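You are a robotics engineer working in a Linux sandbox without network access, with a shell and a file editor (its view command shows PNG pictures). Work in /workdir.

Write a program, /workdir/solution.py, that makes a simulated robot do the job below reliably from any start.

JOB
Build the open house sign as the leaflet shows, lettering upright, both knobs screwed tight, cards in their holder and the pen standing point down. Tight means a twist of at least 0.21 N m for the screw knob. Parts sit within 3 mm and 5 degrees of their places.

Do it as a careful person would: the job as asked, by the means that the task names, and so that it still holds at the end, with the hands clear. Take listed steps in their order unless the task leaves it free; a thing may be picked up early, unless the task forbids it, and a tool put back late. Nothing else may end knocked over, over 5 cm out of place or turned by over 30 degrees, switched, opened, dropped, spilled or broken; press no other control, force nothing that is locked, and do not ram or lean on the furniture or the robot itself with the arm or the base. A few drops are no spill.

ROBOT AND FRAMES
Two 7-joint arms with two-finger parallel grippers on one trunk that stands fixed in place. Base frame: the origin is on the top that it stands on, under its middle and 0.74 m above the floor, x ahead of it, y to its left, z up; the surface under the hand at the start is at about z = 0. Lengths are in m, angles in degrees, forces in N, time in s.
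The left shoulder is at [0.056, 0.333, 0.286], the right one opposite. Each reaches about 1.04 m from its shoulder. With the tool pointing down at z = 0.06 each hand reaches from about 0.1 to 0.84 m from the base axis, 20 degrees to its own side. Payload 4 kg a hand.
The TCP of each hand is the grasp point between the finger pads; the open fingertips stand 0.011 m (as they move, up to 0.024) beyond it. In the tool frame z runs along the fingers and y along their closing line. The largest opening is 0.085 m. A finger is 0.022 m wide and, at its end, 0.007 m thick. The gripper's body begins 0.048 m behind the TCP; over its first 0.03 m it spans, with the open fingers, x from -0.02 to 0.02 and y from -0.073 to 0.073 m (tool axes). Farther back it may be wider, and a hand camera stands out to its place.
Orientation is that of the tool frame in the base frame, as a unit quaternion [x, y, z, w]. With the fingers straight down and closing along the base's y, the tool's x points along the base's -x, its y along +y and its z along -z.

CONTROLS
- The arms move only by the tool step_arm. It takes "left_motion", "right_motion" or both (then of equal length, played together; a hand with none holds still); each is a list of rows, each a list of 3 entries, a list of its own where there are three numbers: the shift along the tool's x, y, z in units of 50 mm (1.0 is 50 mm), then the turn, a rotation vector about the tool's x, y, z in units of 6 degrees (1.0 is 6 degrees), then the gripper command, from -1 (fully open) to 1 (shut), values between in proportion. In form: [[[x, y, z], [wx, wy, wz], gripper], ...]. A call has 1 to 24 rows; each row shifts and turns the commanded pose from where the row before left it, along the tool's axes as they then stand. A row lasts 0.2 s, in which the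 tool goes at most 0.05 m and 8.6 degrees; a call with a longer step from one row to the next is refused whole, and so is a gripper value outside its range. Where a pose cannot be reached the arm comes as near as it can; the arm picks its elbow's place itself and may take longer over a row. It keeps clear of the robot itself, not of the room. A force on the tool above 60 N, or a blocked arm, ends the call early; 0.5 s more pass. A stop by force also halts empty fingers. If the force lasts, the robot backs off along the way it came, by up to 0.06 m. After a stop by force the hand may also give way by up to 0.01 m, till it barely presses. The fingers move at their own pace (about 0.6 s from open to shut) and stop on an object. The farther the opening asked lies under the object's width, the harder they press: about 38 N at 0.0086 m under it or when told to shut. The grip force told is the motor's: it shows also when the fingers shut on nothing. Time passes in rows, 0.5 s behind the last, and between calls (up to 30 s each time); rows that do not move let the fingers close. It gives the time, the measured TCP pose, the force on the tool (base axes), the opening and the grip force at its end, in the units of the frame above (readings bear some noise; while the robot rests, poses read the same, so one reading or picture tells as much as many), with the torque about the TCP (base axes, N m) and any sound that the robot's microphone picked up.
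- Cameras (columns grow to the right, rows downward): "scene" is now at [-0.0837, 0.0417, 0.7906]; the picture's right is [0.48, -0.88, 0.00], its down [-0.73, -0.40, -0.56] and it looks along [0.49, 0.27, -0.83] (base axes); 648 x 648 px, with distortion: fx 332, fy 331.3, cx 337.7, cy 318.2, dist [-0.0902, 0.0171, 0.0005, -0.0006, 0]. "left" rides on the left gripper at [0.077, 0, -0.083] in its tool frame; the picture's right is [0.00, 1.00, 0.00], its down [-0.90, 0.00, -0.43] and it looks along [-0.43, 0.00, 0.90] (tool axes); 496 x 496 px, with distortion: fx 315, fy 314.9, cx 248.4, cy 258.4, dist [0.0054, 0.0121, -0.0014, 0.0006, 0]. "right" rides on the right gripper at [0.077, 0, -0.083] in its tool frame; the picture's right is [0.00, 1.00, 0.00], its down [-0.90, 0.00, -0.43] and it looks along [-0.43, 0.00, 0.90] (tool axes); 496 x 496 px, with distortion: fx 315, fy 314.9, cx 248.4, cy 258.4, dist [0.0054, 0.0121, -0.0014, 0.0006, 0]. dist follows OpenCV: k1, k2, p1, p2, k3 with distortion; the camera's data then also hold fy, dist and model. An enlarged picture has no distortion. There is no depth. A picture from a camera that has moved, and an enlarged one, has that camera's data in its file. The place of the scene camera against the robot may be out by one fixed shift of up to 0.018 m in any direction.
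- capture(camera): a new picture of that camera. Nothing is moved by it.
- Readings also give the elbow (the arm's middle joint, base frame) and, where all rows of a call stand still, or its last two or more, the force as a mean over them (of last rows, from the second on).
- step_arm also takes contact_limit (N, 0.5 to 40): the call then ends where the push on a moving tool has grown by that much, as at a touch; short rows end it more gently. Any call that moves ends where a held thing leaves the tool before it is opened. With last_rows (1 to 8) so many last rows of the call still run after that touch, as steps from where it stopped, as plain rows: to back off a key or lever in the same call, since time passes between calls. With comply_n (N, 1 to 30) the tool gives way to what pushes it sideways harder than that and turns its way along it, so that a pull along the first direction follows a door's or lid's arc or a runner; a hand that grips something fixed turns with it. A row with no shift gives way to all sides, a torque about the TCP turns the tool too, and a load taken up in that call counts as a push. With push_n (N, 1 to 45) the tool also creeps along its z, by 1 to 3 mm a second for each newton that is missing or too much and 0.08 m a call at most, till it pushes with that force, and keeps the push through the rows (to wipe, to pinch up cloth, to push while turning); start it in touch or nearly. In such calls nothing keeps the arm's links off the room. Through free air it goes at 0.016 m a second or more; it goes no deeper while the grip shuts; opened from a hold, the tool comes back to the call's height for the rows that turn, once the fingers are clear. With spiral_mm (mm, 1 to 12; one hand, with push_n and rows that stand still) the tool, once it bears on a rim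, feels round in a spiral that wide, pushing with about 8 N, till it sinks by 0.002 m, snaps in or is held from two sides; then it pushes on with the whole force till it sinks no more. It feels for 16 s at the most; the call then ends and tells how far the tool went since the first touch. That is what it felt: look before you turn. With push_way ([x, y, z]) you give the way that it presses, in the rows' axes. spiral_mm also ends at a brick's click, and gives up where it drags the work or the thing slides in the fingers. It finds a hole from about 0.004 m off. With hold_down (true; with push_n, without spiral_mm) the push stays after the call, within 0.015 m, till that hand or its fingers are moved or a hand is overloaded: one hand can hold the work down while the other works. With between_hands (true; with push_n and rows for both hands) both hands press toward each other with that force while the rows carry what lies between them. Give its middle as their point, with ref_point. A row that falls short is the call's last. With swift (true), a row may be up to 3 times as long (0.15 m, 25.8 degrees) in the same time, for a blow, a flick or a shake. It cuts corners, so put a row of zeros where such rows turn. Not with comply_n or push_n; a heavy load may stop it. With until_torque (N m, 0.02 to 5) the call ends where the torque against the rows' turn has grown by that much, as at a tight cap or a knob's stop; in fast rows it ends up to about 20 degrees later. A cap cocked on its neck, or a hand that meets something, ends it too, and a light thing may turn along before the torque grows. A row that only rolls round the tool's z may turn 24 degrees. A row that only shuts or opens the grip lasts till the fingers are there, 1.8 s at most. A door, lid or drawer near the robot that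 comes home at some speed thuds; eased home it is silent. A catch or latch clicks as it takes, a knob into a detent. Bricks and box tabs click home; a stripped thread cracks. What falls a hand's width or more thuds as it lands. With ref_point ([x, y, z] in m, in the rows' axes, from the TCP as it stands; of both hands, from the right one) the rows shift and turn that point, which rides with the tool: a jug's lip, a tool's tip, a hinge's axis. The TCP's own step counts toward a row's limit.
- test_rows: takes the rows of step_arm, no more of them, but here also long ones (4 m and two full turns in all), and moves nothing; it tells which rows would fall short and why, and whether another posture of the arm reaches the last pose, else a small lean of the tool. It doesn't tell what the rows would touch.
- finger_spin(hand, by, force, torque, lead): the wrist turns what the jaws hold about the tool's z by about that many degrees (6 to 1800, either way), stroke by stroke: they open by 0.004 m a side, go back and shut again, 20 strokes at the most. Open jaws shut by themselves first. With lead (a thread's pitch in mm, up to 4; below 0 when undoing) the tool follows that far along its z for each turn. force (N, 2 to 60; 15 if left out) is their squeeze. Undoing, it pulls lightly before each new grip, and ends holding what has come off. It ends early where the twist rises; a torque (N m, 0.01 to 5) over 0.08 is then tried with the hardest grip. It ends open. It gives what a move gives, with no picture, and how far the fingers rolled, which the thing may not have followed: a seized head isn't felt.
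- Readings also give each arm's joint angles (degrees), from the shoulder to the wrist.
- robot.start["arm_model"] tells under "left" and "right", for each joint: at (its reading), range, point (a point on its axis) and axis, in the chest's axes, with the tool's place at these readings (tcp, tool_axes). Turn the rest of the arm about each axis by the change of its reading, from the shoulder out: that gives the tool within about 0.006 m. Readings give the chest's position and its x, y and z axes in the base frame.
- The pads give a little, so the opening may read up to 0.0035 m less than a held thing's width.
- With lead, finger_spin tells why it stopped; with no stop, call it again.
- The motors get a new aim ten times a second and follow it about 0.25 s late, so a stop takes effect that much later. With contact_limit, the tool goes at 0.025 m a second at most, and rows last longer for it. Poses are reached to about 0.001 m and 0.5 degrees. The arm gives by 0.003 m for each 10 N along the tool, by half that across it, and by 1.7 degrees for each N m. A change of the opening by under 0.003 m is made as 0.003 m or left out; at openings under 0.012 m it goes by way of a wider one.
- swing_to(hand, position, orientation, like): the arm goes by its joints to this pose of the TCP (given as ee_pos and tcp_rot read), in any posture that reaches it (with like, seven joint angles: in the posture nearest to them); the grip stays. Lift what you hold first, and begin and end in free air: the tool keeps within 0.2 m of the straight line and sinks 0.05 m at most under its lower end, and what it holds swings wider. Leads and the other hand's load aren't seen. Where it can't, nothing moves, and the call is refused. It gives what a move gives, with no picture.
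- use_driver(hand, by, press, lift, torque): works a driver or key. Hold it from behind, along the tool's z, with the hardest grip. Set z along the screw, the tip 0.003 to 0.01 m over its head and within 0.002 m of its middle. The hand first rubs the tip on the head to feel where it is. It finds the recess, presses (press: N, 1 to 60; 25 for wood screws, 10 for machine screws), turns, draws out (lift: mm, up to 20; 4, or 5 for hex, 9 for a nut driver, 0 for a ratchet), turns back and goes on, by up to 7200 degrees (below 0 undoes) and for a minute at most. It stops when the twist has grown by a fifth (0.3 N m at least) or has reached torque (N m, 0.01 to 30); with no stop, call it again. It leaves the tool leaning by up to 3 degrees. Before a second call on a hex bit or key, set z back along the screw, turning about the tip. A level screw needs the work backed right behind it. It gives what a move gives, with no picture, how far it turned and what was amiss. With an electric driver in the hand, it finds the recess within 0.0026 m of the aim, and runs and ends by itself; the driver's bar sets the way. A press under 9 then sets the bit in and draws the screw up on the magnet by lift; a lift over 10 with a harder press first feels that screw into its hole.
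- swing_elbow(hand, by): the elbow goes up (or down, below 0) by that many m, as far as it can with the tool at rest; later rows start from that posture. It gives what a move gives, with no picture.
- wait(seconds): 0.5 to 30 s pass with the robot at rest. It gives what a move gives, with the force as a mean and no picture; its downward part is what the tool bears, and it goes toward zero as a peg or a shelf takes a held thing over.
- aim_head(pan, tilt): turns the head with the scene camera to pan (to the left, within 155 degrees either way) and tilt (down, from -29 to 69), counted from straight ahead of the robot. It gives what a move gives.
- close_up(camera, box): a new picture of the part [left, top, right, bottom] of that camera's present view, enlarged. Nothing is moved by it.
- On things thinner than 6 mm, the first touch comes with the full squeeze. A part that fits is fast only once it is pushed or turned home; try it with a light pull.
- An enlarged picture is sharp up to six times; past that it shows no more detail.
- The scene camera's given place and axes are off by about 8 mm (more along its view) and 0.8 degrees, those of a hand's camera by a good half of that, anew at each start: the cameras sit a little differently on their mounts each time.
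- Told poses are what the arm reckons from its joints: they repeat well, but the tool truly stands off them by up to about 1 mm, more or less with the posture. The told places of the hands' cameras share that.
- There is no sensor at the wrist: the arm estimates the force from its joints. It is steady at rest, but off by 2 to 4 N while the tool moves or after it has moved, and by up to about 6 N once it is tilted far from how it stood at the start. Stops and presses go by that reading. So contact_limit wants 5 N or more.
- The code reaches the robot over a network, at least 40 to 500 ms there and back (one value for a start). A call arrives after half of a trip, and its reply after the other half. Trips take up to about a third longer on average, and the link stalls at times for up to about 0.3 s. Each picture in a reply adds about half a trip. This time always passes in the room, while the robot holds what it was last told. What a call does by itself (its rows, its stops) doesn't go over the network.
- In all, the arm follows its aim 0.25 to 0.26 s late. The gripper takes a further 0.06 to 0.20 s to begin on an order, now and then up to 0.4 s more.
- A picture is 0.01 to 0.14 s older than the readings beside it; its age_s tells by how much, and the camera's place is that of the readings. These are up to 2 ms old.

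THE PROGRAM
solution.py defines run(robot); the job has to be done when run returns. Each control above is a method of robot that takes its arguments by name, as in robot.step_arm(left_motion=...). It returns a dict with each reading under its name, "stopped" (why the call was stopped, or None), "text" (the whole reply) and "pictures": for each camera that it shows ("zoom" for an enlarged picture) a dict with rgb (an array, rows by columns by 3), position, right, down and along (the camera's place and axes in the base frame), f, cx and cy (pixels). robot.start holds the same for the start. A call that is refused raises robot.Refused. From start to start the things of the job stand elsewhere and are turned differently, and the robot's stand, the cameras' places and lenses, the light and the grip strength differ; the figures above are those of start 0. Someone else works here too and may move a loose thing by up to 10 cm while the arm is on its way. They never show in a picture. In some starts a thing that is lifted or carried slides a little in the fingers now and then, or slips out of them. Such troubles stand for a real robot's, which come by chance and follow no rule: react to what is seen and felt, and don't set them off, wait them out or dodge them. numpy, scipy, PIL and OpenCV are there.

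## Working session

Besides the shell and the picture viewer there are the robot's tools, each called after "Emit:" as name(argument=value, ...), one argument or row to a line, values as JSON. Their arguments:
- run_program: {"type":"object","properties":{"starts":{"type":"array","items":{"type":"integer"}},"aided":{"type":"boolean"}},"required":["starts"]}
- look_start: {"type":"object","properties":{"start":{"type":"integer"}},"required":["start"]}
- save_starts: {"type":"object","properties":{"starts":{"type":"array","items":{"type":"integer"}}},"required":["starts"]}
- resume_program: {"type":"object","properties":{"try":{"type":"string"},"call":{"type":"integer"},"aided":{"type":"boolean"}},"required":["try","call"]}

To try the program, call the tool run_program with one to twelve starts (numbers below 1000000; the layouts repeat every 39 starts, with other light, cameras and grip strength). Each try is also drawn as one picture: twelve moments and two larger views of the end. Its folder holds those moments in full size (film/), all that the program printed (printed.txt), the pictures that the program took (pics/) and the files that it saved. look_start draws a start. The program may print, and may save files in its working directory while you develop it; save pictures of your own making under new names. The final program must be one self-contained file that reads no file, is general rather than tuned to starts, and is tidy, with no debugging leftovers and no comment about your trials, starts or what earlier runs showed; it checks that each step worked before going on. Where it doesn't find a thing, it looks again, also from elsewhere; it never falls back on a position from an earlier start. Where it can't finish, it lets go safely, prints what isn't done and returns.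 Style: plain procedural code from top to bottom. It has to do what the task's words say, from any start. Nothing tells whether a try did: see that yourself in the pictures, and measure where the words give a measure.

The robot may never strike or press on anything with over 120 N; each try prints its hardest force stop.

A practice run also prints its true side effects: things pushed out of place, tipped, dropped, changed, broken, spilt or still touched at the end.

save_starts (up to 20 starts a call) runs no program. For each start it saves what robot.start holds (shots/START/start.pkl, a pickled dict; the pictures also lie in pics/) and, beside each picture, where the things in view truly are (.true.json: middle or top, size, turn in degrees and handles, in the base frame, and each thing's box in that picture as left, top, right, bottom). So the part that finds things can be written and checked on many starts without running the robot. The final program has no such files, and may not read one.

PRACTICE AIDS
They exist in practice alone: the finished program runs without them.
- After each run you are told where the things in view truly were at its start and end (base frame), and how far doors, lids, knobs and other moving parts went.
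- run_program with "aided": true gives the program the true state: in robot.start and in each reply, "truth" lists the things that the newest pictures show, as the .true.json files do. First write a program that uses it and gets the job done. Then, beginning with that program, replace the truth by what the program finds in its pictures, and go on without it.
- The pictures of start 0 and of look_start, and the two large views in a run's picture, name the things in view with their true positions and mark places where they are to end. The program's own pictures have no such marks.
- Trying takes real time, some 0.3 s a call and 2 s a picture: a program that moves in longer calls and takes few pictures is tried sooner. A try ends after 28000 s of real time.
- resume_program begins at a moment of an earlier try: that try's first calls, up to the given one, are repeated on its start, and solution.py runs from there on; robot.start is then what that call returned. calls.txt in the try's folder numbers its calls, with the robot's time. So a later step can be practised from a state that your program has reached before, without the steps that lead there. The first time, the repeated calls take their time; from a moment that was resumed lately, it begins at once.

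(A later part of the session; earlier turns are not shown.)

View /workdir/a.png

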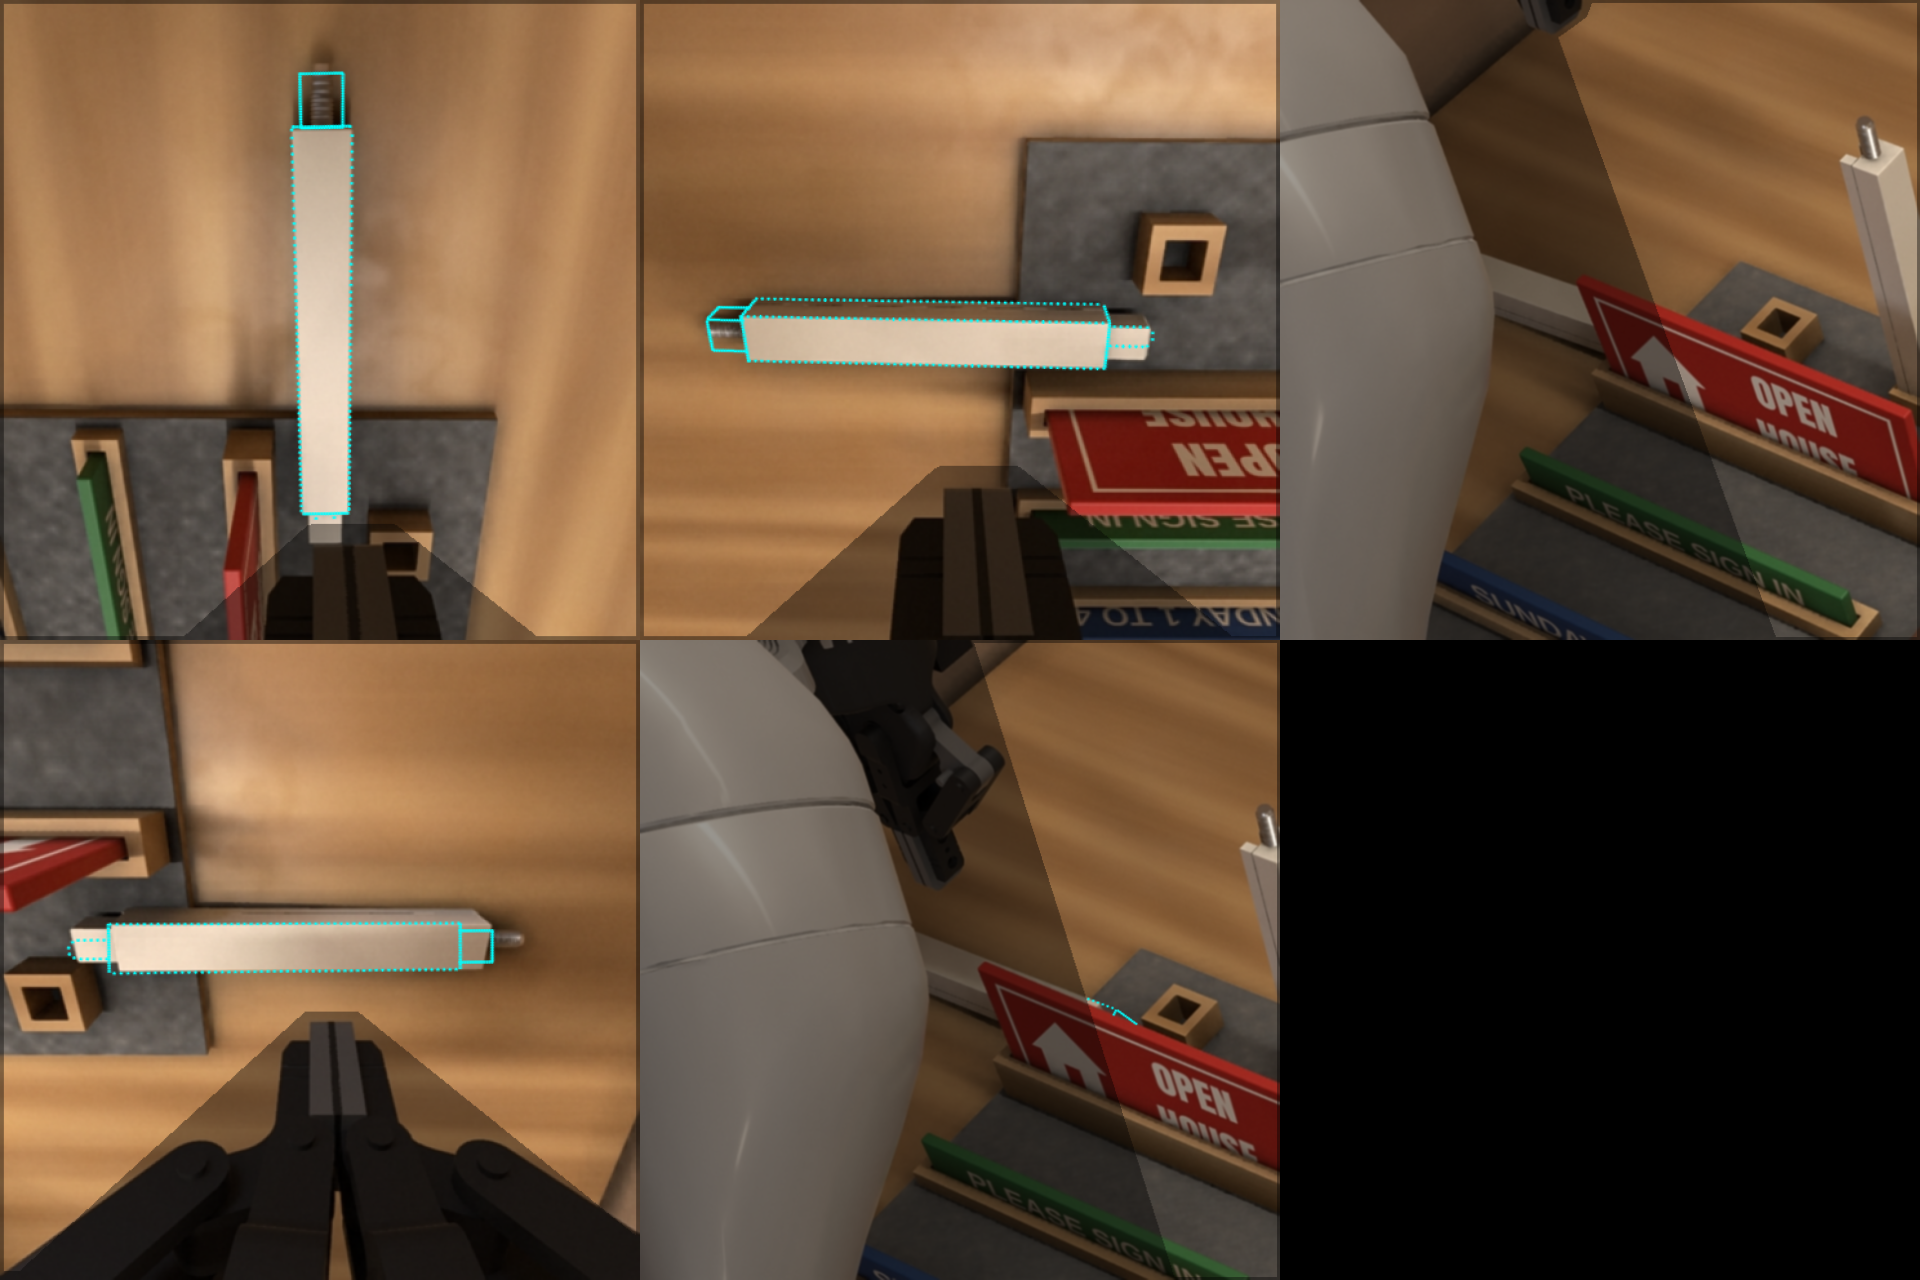

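```bash
cd /workdir && cat src/a_geom.py src/b_fit.py src/d_parts.py
```

```text
import cv2
import numpy as np
from scipy.optimize import linprog
from scipy.spatial.transform import Rotation

# ---------------------------------------------------------------- frames

X, Y, Z = np.eye(3)


def frame(p=(0, 0, 0), R=None):
    T = np.eye(4)
    T[:3, 3] = p
    if R is not None:
        T[:3, :3] = R
    return T


def turn(axis, degrees):
    return frame(R=cv2.Rodrigues(np.radians(degrees) * np.asarray(axis, float))[0])


def nudge(x):
    """Frame from a shift (m) and a rotation vector (degrees)."""
    return frame(x[:3], cv2.Rodrigues(np.radians(np.asarray(x[3:6], float)))[0])


def offset(T):
    """Shift (m) and rotation vector (degrees) of a frame."""
    return np.r_[T[:3, 3], np.degrees(Rotation.from_matrix(T[:3, :3]).as_rotvec())]


def inv(T):
    return frame(-T[:3, :3].T @ T[:3, 3], T[:3, :3].T)


def apply(T, points):
    return np.asarray(points, float) @ T[:3, :3].T + T[:3, 3]


def norm(v):
    return np.linalg.norm(v, axis=-1)


def unit(v):
    v = np.asarray(v, float)
    return v / np.maximum(norm(v), 1e-12)[..., None]


def angle(a, b):
    return np.degrees(np.arccos(np.clip(unit(a) @ unit(b), -1, 1)))


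def heading(v):
    return np.degrees(np.arctan2(v[1], v[0]))


def wrap(degrees):
    return (degrees + 180) % 360 - 180


def shifted(T, d):
    return frame(d) @ T


def about(point, T):
    """The turn T taken about a point."""
    return frame(point) @ T @ frame(-np.asarray(point))


# ---------------------------------------------------------------- edge models
# An edge is a row: two ends, the normals of its two faces, 1 if it shows only as an outline, and 1 if its faces
# have the thing's colour.

def box_edges(lo, hi):
    rows = []
    for k in range(3):
        i, j = (k + 1) % 3, (k + 2) % 3
        for si in (-1, 1):
            for sj in (-1, 1):
                a = np.array(lo, float)
                a[i], a[j] = (hi if si > 0 else lo)[i], (hi if sj > 0 else lo)[j]
                b = a.copy()
                b[k] = hi[k]
                rows.append(np.r_[a, b, si * np.eye(3)[i], sj * np.eye(3)[j], 0, 1])
    return np.array(rows)


def rim_edges(corners, z, up=Z):
    pts = np.c_[np.array(corners, float), np.full(len(corners), z)]
    return np.array([np.r_[a, b, up, up, 0, 0] for a, b in zip(pts, np.roll(pts, -1, 0))])


def rectangle(x, y, half_x, half_y):
    return [(x - half_x, y - half_y), (x + half_x, y - half_y), (x + half_x, y + half_y), (x - half_x, y + half_y)]


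def circle(x, y, radius, sides=24):
    a = np.arange(sides) * 2 * np.pi / sides
    return np.c_[x + radius * np.cos(a), y + radius * np.sin(a)]


def lathe_edges(profile, creases=(), sides=36):
    """Edges of a body turned about z from (radius, z) points that go from foot to top."""
    a = np.arange(sides + 1) * 2 * np.pi / sides
    ring = np.c_[np.cos(a), np.sin(a), 0 * a]
    between = unit(ring[1:] + ring[:-1])
    points = [r * ring + z * Z for r, z in profile]
    faces = [unit((z1 - z0) * between + (r0 - r1) * Z) for (r0, z0), (r1, z1) in zip(profile, profile[1:])]
    faces = [np.tile(-Z, (sides, 1))] + faces + [np.tile(Z, (sides, 1))]
    rows = []
    for k, p in enumerate(points):
        rows.append(np.c_[p[:-1], p[1:], faces[k], faces[k + 1], np.tile([k not in creases, 1], (sides, 1))])
        if k:
            rows.append(np.c_[points[k - 1][:-1], p[:-1], faces[k], np.roll(faces[k], 1, 0), np.ones((sides, 2))])
    return np.vstack(rows)


def unpainted(edges):
    return np.c_[edges[:, :13], np.zeros(len(edges))]


def solid(lo, hi, T=None):
    """A box as its middle's frame and its half sizes."""
    lo, hi = np.array(lo, float), np.array(hi, float)
    middle = frame((lo + hi) / 2)
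    return (middle if T is None else T @ middle), (hi - lo) / 2


def placed(T, solids):
    return [(T @ S, half) for S, half in solids]


def crossings(starts, ways, S, half):
    """Where lines enter and leave a solid, in lengths of their ways."""
    o, d = (starts - S[:3, 3]) @ S[:3, :3], ways @ S[:3, :3] + 1e-12
    t0, t1 = (-half - o) / d, (half - o) / d
    return np.minimum(t0, t1).max(1), np.maximum(t0, t1).min(1)


def hidden(eye, points, solids, margin=0.0):
    """Which points lie behind one of the solids, seen from the eye."""
    out = np.zeros(len(points), bool)
    for S, half in solids:
        near, far = crossings(eye, points - eye, S, half + margin)
        out |= (near < far) & (near < 1) & (near > 0)
    return out


def buried(points, solids):
    """Which points lie within one of the solids."""
    return np.any([(np.abs((points - S[:3, 3]) @ S[:3, :3]) < half).all(-1) for S, half in solids], 0)


def heights(spots, solids):
    """How high the solids, or else the table, reach over spots (x, y)."""
    z = np.zeros(len(spots))
    for S, half in solids:
        bottom, top = crossings(np.c_[spots, 0 * z], Z, S, half)
        z = np.maximum(z, top * (bottom < top))
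    return z

# ---------------------------------------------------------------- fitting models to pictures

CROWD = 60  # more points than this on a model in one picture add little: their errors are alike


def project(view, points):
    """Pixels of points given in the camera's frame."""
    return points[..., :2] / np.maximum(points[..., 2:], 1e-3) * view['f'] + view['centre']


def pick(image, uv):
    """The nearest pixels; the rim's for points outside the picture."""
    at = np.clip(uv + 0.5, 0, np.array(image.shape[1::-1]) - 1).astype(np.int32)
    return image[at[..., 1], at[..., 0]]


def edge_points(view, model, M, screens=(), step=5.0):
    """Points on the edges that show, closer on short ones; M leads into the camera's frame.

    Also gives each point's edge, with 1 in the place for outlines wherever it is one in this view."""
    E = model['edges'].copy()
    eye = np.linalg.inv(M)[:3, 3]
    sight = unit(eye - (E[:, :3] + E[:, 3:6]) / 2)
    facing = np.array([(sight * E[:, 6:9]).sum(1), (sight * E[:, 9:12]).sum(1)])
    outline = facing.prod(0) < 0
    shown = outline | (E[:, 12] == 0) & (facing.min(0) > 0.05)
    E[:, 12] = outline
    E = E[shown & (apply(M, E[:, :3])[:, 2] > 0.02) & (apply(M, E[:, 3:6])[:, 2] > 0.02)]
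    length = np.minimum(norm(project(view, apply(M, E[:, :3])) - project(view, apply(M, E[:, 3:6]))), 4000)
    size, square = norm(E[:, :3] - E[:, 3:6]), np.abs(E[:, 6:12]).sum(1) == 2
    length *= np.where(square & (size > 0.005), np.sqrt(size.max(initial=0) / size) ** 0.8, 1)
    ends = np.cumsum(length)
    marks = np.arange(step / 2, ends[-1] if len(ends) else 0, step)
    which = np.searchsorted(ends, marks)
    E = E[which]
    points = E[:, 3:6] - ((ends[which] - marks) / length[which])[:, None] * (E[:, 3:6] - E[:, :3])
    seen = pick(view['open'], project(view, apply(M, points))) > 0
    points, E = points[seen], E[seen]
    seen = ~hidden(eye, points, model['cores'], -0.0004) & ~hidden(np.zeros(3), apply(M, points), screens, -0.0004)
    return points[seen], E[seen]


def edge_normals(view, M, points, edges):
    """The points' pixels, and the directions across their edges there, which lead out of the thing."""
    uv = project(view, apply(M, points))
    along, out = (project(view, apply(M, points + 1e-4 * unit(way))) - uv
                  for way in (edges[:, 3:6] - edges[:, :3], edges[:, 6:9] + edges[:, 9:12]))
    normal = unit(along)[:, ::-1] * [1, -1]
    return uv, np.where((normal * out).sum(1, keepdims=True) < 0, -normal, normal)


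def sample(image, uv):
    uv = uv.astype(np.float32)
    return cv2.remap(image, uv[..., 0], uv[..., 1], cv2.INTER_LINEAR, borderMode=cv2.BORDER_REPLICATE)


def nearest_edges(view, colour, edges, uv, normal, reach, scale):
    """For each point the likeliest edge across it: how far off in pixels, and how clear (0 to 1).

    An edge is likelier with the thing's colour on its inner side and, if it is an outline, not on its outer one."""
    span = int(np.ceil(reach)) + 2
    steps = np.arange(-span, span + 1)
    line = uv[:, None] + steps[None, :, None] * normal[:, None]
    side = (normal[:, ::-1] * [1, -1])[:, None]
    profile = sum(sample(view['image'], line + k * side) for k in (-2, -1, 0, 1, 2)) / 5
    slope = norm(profile[:, 2:] - profile[:, :-2])
    mid, before, after = slope[:, 1:-1], slope[:, :-2], slope[:, 2:]
    clear = mid ** 2 / (mid ** 2 + view['faint'] ** 2) * ((mid >= before) & (mid > after))
    paint = likeness(view, colour)
    inner = np.maximum(*(sample(paint, line[:, 2:-2] - k * normal[:, None]) for k in (1.5, 3)))
    outer = np.maximum(*(sample(paint, line[:, 2:-2] + k * normal[:, None]) for k in (3, 3 + 0.002 * scale)))
    suits = np.where(edges[:, 12:13] > 0, inner * (1 - 0.65 * outer), np.minimum(inner, outer))
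    suits = np.where(edges[:, 13:] > 0, suits + 0.05, 1)
    best = np.argmax(clear * suits * mid ** 0.3 * np.exp(-0.5 * (steps[2:-2] / (0.6 * reach)) ** 2), 1)
    m, b, a, clear, suits = (each[np.arange(len(uv)), best] for each in (mid, before, after, clear, suits))
    fine = np.clip(0.5 * (a - b) / np.maximum(2 * m - a - b, 1e-9), -0.5, 0.5)
    return steps[2:-2][best] + fine, clear * np.minimum(suits / 0.35, 1)


def fit(jobs, sigma, reach, step=5.0):
    """Finds the numbers x (0 give or take sigma) that lay models on their edges in pictures.

    A job is (view, model, function from x to the model's frame in the camera's, screens in the camera's frame).
    reach is how far off (m) the edges may be at first. Gives x and, for each job, how many edge points it has and found."""
    sigma = np.array(sigma, float)
    x = np.zeros(len(sigma))
    free = np.flatnonzero(sigma)
    tally = np.zeros((len(jobs), 2))
    for narrowing in (1, 0.6, 0.35, 0.2, 0.1, 0.05, 0):
        marks = []
        for k, (view, model, place, screens) in enumerate(jobs):
            M = place(x)
            points, edges = edge_points(view, model, M, screens, step)
            tally[k] = 0
            if len(points) < 4:
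                continue
            uv, normal = edge_normals(view, M, points, edges)
            scale = view['f'] / np.median(apply(M, points)[:, 2])
            pixels = np.clip(reach * narrowing * scale, 2.5, 60)
            off, clear = nearest_edges(view, model['colour'], edges, uv, normal, pixels, scale)
            tally[k] = len(off), np.sum(clear * np.exp(-0.5 * (off / max(1.2, 0.0003 * scale)) ** 2))
            marks.append((view, place, points, uv + off[:, None] * normal, normal, clear / (1 + len(off) / CROWD), pixels))
        for _ in range(3):
            H, g = np.eye(len(free)), -x[free] / sigma[free]
            for view, place, points, goal, normal, clear, pixels in marks:
                M = place(x)
                now = project(view, apply(M, points))
                miss = ((goal - now) * normal).sum(1)
                J = np.zeros((len(points), len(free)))
                for i, k in enumerate(free):
                    moved = place(x + 1e-3 * sigma * (np.arange(len(x)) == k))
                    if not np.array_equal(moved, M):
                        J[:, i] = ((project(view, apply(moved, points)) - now) * normal).sum(1) * 1e3
                weight = clear / (1 + (miss / (0.3 * pixels)) ** 2) ** 2 / (0.6 * pixels) ** 2
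                H += J.T @ (weight[:, None] * J)
                g += J.T @ (weight * miss)
            x[free] += np.linalg.solve(H, g) * sigma[free]
    return x, tally

# ---------------------------------------------------------------- the parts of the kit
# Each part's frame has z up and y along the sign, as the part stands in the finished sign.

MAT_TOP, ROOM_ROUND_MAT = 0.008, 0.225
POST_X, POST_Y, POST_HEIGHT, STUD_TOP = 0.035, 0.098, 0.148, 0.167
RECESS, PEN_HOLE = (-0.03, 0.04, -0.007), (-0.03, -0.075, -0.018)
KNOB_SHAPE = [(0.0109, 0), (0.0109, 0.0124), (0.0147, 0.016), (0.0147, 0.028), (0.0102, 0.0344), (0.005, 0.0369)]
PEN_SHAPE = [(0.0035, 0), (0.0055, 0.003), (0.0055, 0.028), (0.0055, 0.12), (0.004, 0.128)]
UPRIGHT, ON_FACE, ON_END = [np.eye(4)], [turn(Y, 90)], [turn(X, 90)]
HALF_TURNS = [np.eye(4), turn(Z, 180)]
ALL_ROUND = [turn(Z, a) for a in range(0, 360, 15)]
SKEWS = [0, 7, -7, 15, -15, 24, -24, 34, -34, 45, -45]
BLOCK_SKEWS = [(a, 0, 0.0007 * abs(a), 0.035 - 0.0005 * abs(a) if a else 1) for a in SKEWS]


def grid(*axes):
    return np.stack(np.meshgrid(*axes, indexing='ij'), -1).reshape(-1, len(axes))


def steps(first, last, step):
    return np.linspace(first, last, int(np.ceil((last - first) / step - 1e-6)) + 1)


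def skeleton(solids, spacing):
    """Points along the edges of solids."""
    points = []
    for S, half in solids:
        inner = grid(*(steps(-h, h, spacing) for h in half))
        points.append(apply(S, inner[(np.abs(inner) > half - 1e-9).sum(1) >= 2]))
    return np.vstack(points)


def face_points(S, half):
    """Points well within the faces of a solid."""
    shares = grid(*[[-1, -0.7, -0.25, 0.25, 0.7, 1]] * 3)
    return apply(S, shares[(np.abs(shares) == 1).sum(1) == 1] * half)


def ways_to_grip(lo, hi, axis, points, leans, enough, seats=((0, 0, 0),)):
    """Tool poses that close across one axis of the box lo..hi, with one of its points at one of the tool's seats.

    Gives the poses, their widths, and their pad areas on the box as a share of what is enough."""
    lo, hi, across = np.array(lo), np.array(hi), np.eye(3)[axis]
    way = -Z if axis < 2 else X
    square = frame(R=np.c_[np.cross(across, way), across, way])
    attitudes = [turn(across, a) @ square @ flip @ inv(frame(seat)) for a in leans for flip in HALF_TURNS for seat in seats]
    poses = np.array([shifted(T, p + across * ((lo + hi) / 2 - p)) for p in points for T in attitudes])
    width = hi[axis] - lo[axis]
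    pad = grid(steps(-0.01, 0.01, 0.002), [0], fingertip(width) - steps(0.001, 0.037, 0.002))
    spots = pad @ poses[:, :3, :3].transpose(0, 2, 1) + poses[:, None, :3, 3]
    hold = ((spots > lo) & (spots < hi)).all(2).sum(1) * 4e-6 / enough
    return poses[hold > 0.6], np.full((hold > 0.6).sum(), width), hold[hold > 0.6]


def make_kind(colour, hull, edges=None, cores=None, outline=None, grips=(), **more):
    """All that is known of a kind of part.

    hull: boxes that hold it, the main one first; cores: boxes within it; outline: the box that it looks like;
    twins: turns that leave it the same; lookalikes: turns that leave its outline nearly the same;
    lies: how it may be found; rests: how it may be put down; rack: the boxes of the rack that it comes in;
    stands: how it may be put in that rack; bare: spots between its letters that would be on letters upside down;
    groove: rows of spots beside, in and beside it; marks: spots of another colour;
    lumps: its convex pieces; bias: how much upright poses are favoured;
    mouth: the edges by which other parts are lined up with it; sharpness: the share of its edges that can show;
    slides: shifts after which some of its edges lie on others;
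    skews: how far closing fingers may turn and tip it, how much wider they open for that, how far off its middle."""
    hull = [solid(*box) for box in hull]
    kind = dict(colour=colour, hull=hull, middle=hull[0][0][:3, 3], skin=skeleton(hull, 0.016),
                cores=hull if cores is None else [solid(*box) for box in cores],
                outline=solid(*outline) if outline else hull[0],
                edges=np.vstack(edges or [box_edges(S[:3, 3] - half, S[:3, 3] + half) for S, half in hull]),
                twins=UPRIGHT, lookalikes=UPRIGHT, lies=UPRIGHT, rests=[], rack=[], marks=[], lumps=[],
                stands=UPRIGHT, bare=[], groove=[], bias=0.0, sharpness=1.0, skews=[(0, 0, 0, 1)])
    half = kind['outline'][1]
    slides = np.outer(np.arange(0.004, max(0.45 * half.max(), 0.007), 0.004), np.eye(3)[np.argmax(half)])
    kind.update({'mouth': kind['edges'], 'slides': [0 * X, *slides, *-slides], **more})
    kind['paint'] = [(colour, face_points(*kind['outline']))] + kind['marks']
    if grips:
        poses, widths, holds = (np.concatenate(each) for each in zip(*(ways_to_grip(*grip) for grip in grips)))
        fits = clearance(poses, balls_at(widths + 0.007), hull, -1) > 0.002
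        poses, widths, holds = poses[fits], widths[fits], holds[fits]
        sights = (kind['skin'] - (poses @ MOUNT)[:, None, :3, 3]) @ (poses @ MOUNT)[:, :3, :3]
        unseen = (sights[..., 1] < -0.77 * sights[..., 2]).any(1)
        aside = norm((poses[:, :3, 3] + 0.006 * poses[:, :3, 2] - kind['middle'])[:, :2])
        kind.update(grasps=poses, widths=widths, asides=aside,
                    costs=12 * np.maximum(1 - holds, 0) ** 2 + 1.5 * unseen + (aside / 0.035) ** 2)
    return kind


def base_kind():
    body = [-0.065, -0.125, -0.026], [0.065, 0.125, 0]
    holes = [rectangle(POST_X, y, 0.0073, 0.0073) for y in (-POST_Y, POST_Y)]
    holes += [circle(*PEN_HOLE[:2], 0.006), rectangle(*RECESS[:2], 0.014, 0.051)]
    (near, right), _, (far, left), _ = holes[-1]
    cores = [(body[0], [0.065, 0.125, RECESS[2]]), (body[0], [near, 0.125, 0]), (body[0], [0.065, right, 0]),
             ([far, -0.125, -0.026], body[1]), ([-0.065, left, -0.026], body[1])]
    return make_kind('walnut', [body], [box_edges(*body)] + [rim_edges(hole, 0) for hole in holes], cores,
                     lookalikes=HALF_TURNS)


def leaflet_kind():
    kind = make_kind('white', [([-0.001, -0.21, 0], [0.001, 0.21, 0.31])], lies=[turn(Y, 31)])
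    prop = solid([-0.001, -0.21, -0.27], [0.001, 0.21, 0], frame([0, 0, 0.31]) @ turn(Y, -38))
    kind['hull'] = kind['hull'] + [prop]
    kind['skin'] = skeleton(kind['hull'], 0.05)
    return kind


def post_kind():
    body = [-0.01, -0.01, 0], [0.01, 0.01, POST_HEIGHT]
    tenon = [-0.007, -0.007, -0.018], [0.007, 0.007, 0]
    stud = [-0.004, -0.004, POST_HEIGHT], [0.004, 0.004, STUD_TOP]
    box = box_edges(*body)
    notched = (box[:, [1, 2, 4, 5]] == [0.01, POST_HEIGHT] * 2).all(1)
    notch = [(-0.01, 0.01), (-0.005, 0.01), (-0.005, 0.004), (0.005, 0.004), (0.005, 0.01), (0.01, 0.01)]
    edges = np.vstack([
        box[~notched], rim_edges(notch, POST_HEIGHT)[:-1], box_edges([-0.007, -0.007, -0.016], tenon[1]),
        unpainted(lathe_edges([(0.004, POST_HEIGHT), (0.004, STUD_TOP - 0.002), (0.003, STUD_TOP)], [2], 16)),
        [np.r_[x, 0.01, 0, x, 0.01, POST_HEIGHT - 0.01, Y, Y, 0, 0] for x in (-0.0036, 0.0036)]])
    upper, lower = np.outer([0.13, 0.115, 0.1, 0.085], Z), np.outer([0.06, 0.035, 0.012], Z)
    pad_ends = 3.2e-4, np.outer([0.018, 0.021, 0.0235], Z)
    ways = [(upper, range(-90, 91, 15), 5e-4), (upper, [-90, -75, -60, -45, -35, 35, 45, 60, 75, 90], *pad_ends),
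            (lower, [-110, -90, -70, 70, 90, 110], *pad_ends)]
    return make_kind('white', [body, tenon, stud], [edges],
                     [body, ([-0.0028, -0.0028, POST_HEIGHT], [0.0028, 0.0028, STUD_TOP - 0.0005])],
                     ([-0.01, -0.01, -0.016], body[1]), [(*body, axis, *way) for axis in (0, 1) for way in ways],
                     lookalikes=ALL_ROUND[::2] + [T @ turn(X, 180) for T in ALL_ROUND[::6]],
                     lies=[frame(0.002 * Z)] + ON_FACE, rests=ON_FACE,
                     groove=[grid([-0.0072, 0, 0.0072], [0.01], steps(0.02, 0.13, 0.01)),
                             grid([-0.0075, 0, 0.0075], [0.007, 0.008, 0.009], [POST_HEIGHT])],
                     stands=ALL_ROUND[::6], mouth=edges[edges[:, [2, 5]].min(1) >= POST_HEIGHT],
                     rack=[solid([-0.014, -0.014, -0.018], [0.014, 0.014, 0])])


def panel_kind(colour, height, sunk, bare):
    """A panel goes in by its faces. One that has fallen flat is taken by its edges and stood on end in its rack."""
    body = [-0.003, -0.093, 0], [0.003, 0.093, height]
    points = grid([0], steps(-0.024, 0.024, 0.006), height + steps(-0.006, 0.015, 0.003))
    along, steep = steps(-0.072, 0.072, 0.024), np.array([-54, -45, -36, 0, 36, 45, 54])
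    grips = [(*body, 0, points, range(-24, 25, 3), 4e-4),
             (*body, 0, grid([0], along, height + np.array([0.002, 0.008, 0.011])), steep, 3e-4),
             (*body, 0, grid([0], along, [-0.002, -0.008, -0.011]), 180 + steep, 3e-4)]
    if height < WIDEST:
        corners = grid([-0.011, 0.011], [0], [fingertip(height)])
        grips.append((*body, 2, grid([-0.001, 0.001], along, [0]), [*steep, *180 + steep], 1.6e-5, corners))
    on_end = [frame([0, y, 0.093]) @ turn(X, tip) @ facing @ frame(-height / 2 * Z)
              for y in (-0.05, 0, 0.05) for tip in (90, -90) for facing in HALF_TURNS]
    front = np.c_[np.full(len(bare), -0.003), np.array(bare) / 1000]
    return make_kind(colour, [body], grips=grips, lies=UPRIGHT + ON_FACE + ON_END, stands=HALF_TURNS + on_end,
                     rests=[turn(Y, 90), turn(Y, -90)], lookalikes=[turn(Y, a) for a in (0, -25, 25, -50, 50)],
                     bare=np.vstack([front, front * [-1, -1, 1]]), rack=[solid([-0.011, -0.1, 0], [0.011, 0.1, sunk])])


def rail_kind():
    body = [-0.011, -0.118, 0], [0.011, 0.118, 0.01]
    holes = [rim_edges(circle(0, y, 0.0049), 0.01) for y in (-POST_Y, POST_Y)]
    points = grid([0], [-0.09, -0.06, *steps(-0.024, 0.024, 0.006), 0.06, 0.09], steps(0.006, 0.027, 0.003))
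    return make_kind('white', [body], [box_edges(*body)] + holes,
                     grips=[(*body, 0, points, range(-24, 1, 6), 2.2e-4)], twins=HALF_TURNS,
                     lies=[frame(0.012 * Z)] + UPRIGHT, rests=UPRIGHT, lookalikes=[np.eye(4), turn(Y, 90)],
                     rack=[solid([-0.021, y - 0.006, -0.012], [0.021, y + 0.006, 0]) for y in (-0.059, 0.059)])


def knob_kind():
    band = [-0.015, -0.0025, 0.0155], [0.015, 0.0025, 0.0285]
    seats = grid([-0.005, 0, 0.005], [0], [0.005, 0.009, 0.013, 0.017])
    rings = [np.c_[circle(0, 0, r, 12), np.full(12, z)] for r, z in KNOB_SHAPE]
    return make_kind('brass', [([-0.015, -0.015, 0], [0.015, 0.015, 0.0373])], [lathe_edges(KNOB_SHAPE, [0])],
                     [([-0.0075, -0.0075, 0], [0.0075, 0.0075, 0.034]), ([-0.01, -0.01, 0.016], [0.01, 0.01, 0.028])],
                     ([-0.0105, -0.0105, 0.005], [0.0105, 0.0105, 0.033]),
                     [(*band, 0, [0.022 * Z], steps(-180, 0, 7.5), 5.5e-5, seats),
                      ([-0.004, -0.004, 0], [0.004, 0.004, 0.037], 2, [0 * Z], [0], 9e-5, seats)],
                     twins=ALL_ROUND, rests=UPRIGHT + ON_END, sharpness=0.75,
                     lumps=[np.vstack(rings[:2]), np.vstack(rings[1:])],
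                     skews=[(a, tip, 0.0001 * np.hypot(a, tip), 1) for tip in (0, 20, -20) for a in SKEWS])


def block_grips(body):
    """Grips by the faces from above or below, and by the upper and lower edge for a block that lies on a face."""
    height, along = body[1][2], steps(-0.048, 0.048, 0.008)
    off_face = np.outer([-1, 1], body[1][0] + np.array([0.004, 0.009, 0.011, 0.013])).ravel()
    return [(*body, 0, grid([0], along, steps(height - 0.021, height + 0.009, 0.005)), steps(-75, 0, 7.5), 3.5e-4),
            (*body, 0, grid([0], along[::2], [-0.003, 0.005]), [-150, -135, -120], 3.5e-4),
            (*body, 2, grid(off_face, along, [0]), [-45, -30, 0, 30, 45, 135, 150, 180, 210, 225], 1.7e-4)]


def holder_kind():
    body = [-0.013, -0.05, 0], [0.013, 0.05, 0.028]
    return make_kind('black', [body], [box_edges(*body), rim_edges(rectangle(0, 0, 0.0081, 0.046), 0.028)],
                     grips=block_grips(body), bias=0.1, skews=BLOCK_SKEWS, twins=HALF_TURNS,
                     slides=grid([0, -0.005, 0.005], [0, -0.005, 0.005], [0]), sharpness=0.9,
                     lies=UPRIGHT + ON_END, rests=UPRIGHT + ON_END,
                     lookalikes=[turn(Y, a) for a in (0, -12, 12, -25, 25, 90, 180, 270)])


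def cards_kind():
    body = [-0.007, -0.0445, 0], [0.007, 0.0445, 0.051]
    stripe = [np.r_[side * 0.007, -0.0445, 0.047, side * 0.007, 0.0445, 0.047, side * X, side * X, 0, 0]
              for side in (-1, 1)]
    return make_kind('white or teal', [body], [box_edges(*body), stripe], grips=block_grips(body), twins=HALF_TURNS,
                     skews=BLOCK_SKEWS, lies=UPRIGHT + ON_FACE + ON_END, rests=UPRIGHT + ON_FACE + ON_END,
                     lookalikes=[np.eye(4), turn(Y, 10), turn(Y, -10), turn(X, 180)],
                     marks=[('teal', grid([-0.007, 0.007], steps(-0.04, 0.04, 0.01), [0.049]))])


def pen_kind():
    barrel = [-0.0055, -0.002, 0.03], [0.0055, 0.002, 0.118]
    return make_kind('teal', [([-0.0055, -0.0055, 0], [0.0055, 0.0055, 0.128])],
                     [unpainted(lathe_edges(PEN_SHAPE[:3], [], 24)), lathe_edges(PEN_SHAPE[2:], [2], 24)],
                     [([-0.0038, -0.0038, 0.003], [0.0038, 0.0038, 0.12])],
                     ([-0.004, -0.004, 0.028], [0.004, 0.004, 0.126]),
                     [(*barrel, 0, grid([0], [0], [0.095, 0.11]), steps(-90, 0, 7.5), 9e-5,
                       grid([0], [0], [0.006, 0.014])),
                      (*barrel, 0, grid([0], [0], [0.065, 0.08, 0.095]), [-90, -55, -45, -35], 4e-5,
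                       grid([-0.008, 0, 0.008], [0], [0.0205, 0.022]))],
                     twins=ALL_ROUND, lies=UPRIGHT + ON_END, rests=ON_END, lookalikes=[np.eye(4), turn(X, 180)],
                     rack=[solid([-0.012, -0.012, 0], [0.012, 0.012, 0.022])])


def make_kit():
    """The things of the job, in the order in which they are looked for."""
    post, knob = post_kind(), knob_kind()
    red = panel_kind('red', 0.086, 0.03, [(-62, 60), (-61, 43), (-43, 43), (5, 59)])
    green = panel_kind('green', 0.03, 0.013, [(-49, 20), (-40, 9), (-4, 15), (-3, 10), (-3, 20), (29, 9), (60, 11)])
    blue = panel_kind('blue', 0.03, 0.013, [(-58, 18), (-54, 10), (-39, 10), (-27, 15), (-24, 20), (-9, 11), (-9, 16)])
    return {'mat': make_kind('grey', [([-0.14, -0.36, 0], [0.14, 0.36, MAT_TOP])]), 'base': base_kind(),
            'leaflet': leaflet_kind(), 'red panel': red, 'green strip': green, 'blue strip': blue,
            'pen': pen_kind(), 'rail': rail_kind(), 'first post': post, 'second post': post,
            'first knob': knob, 'second knob': knob, 'holder': holder_kind(), 'cards': cards_kind()}
```

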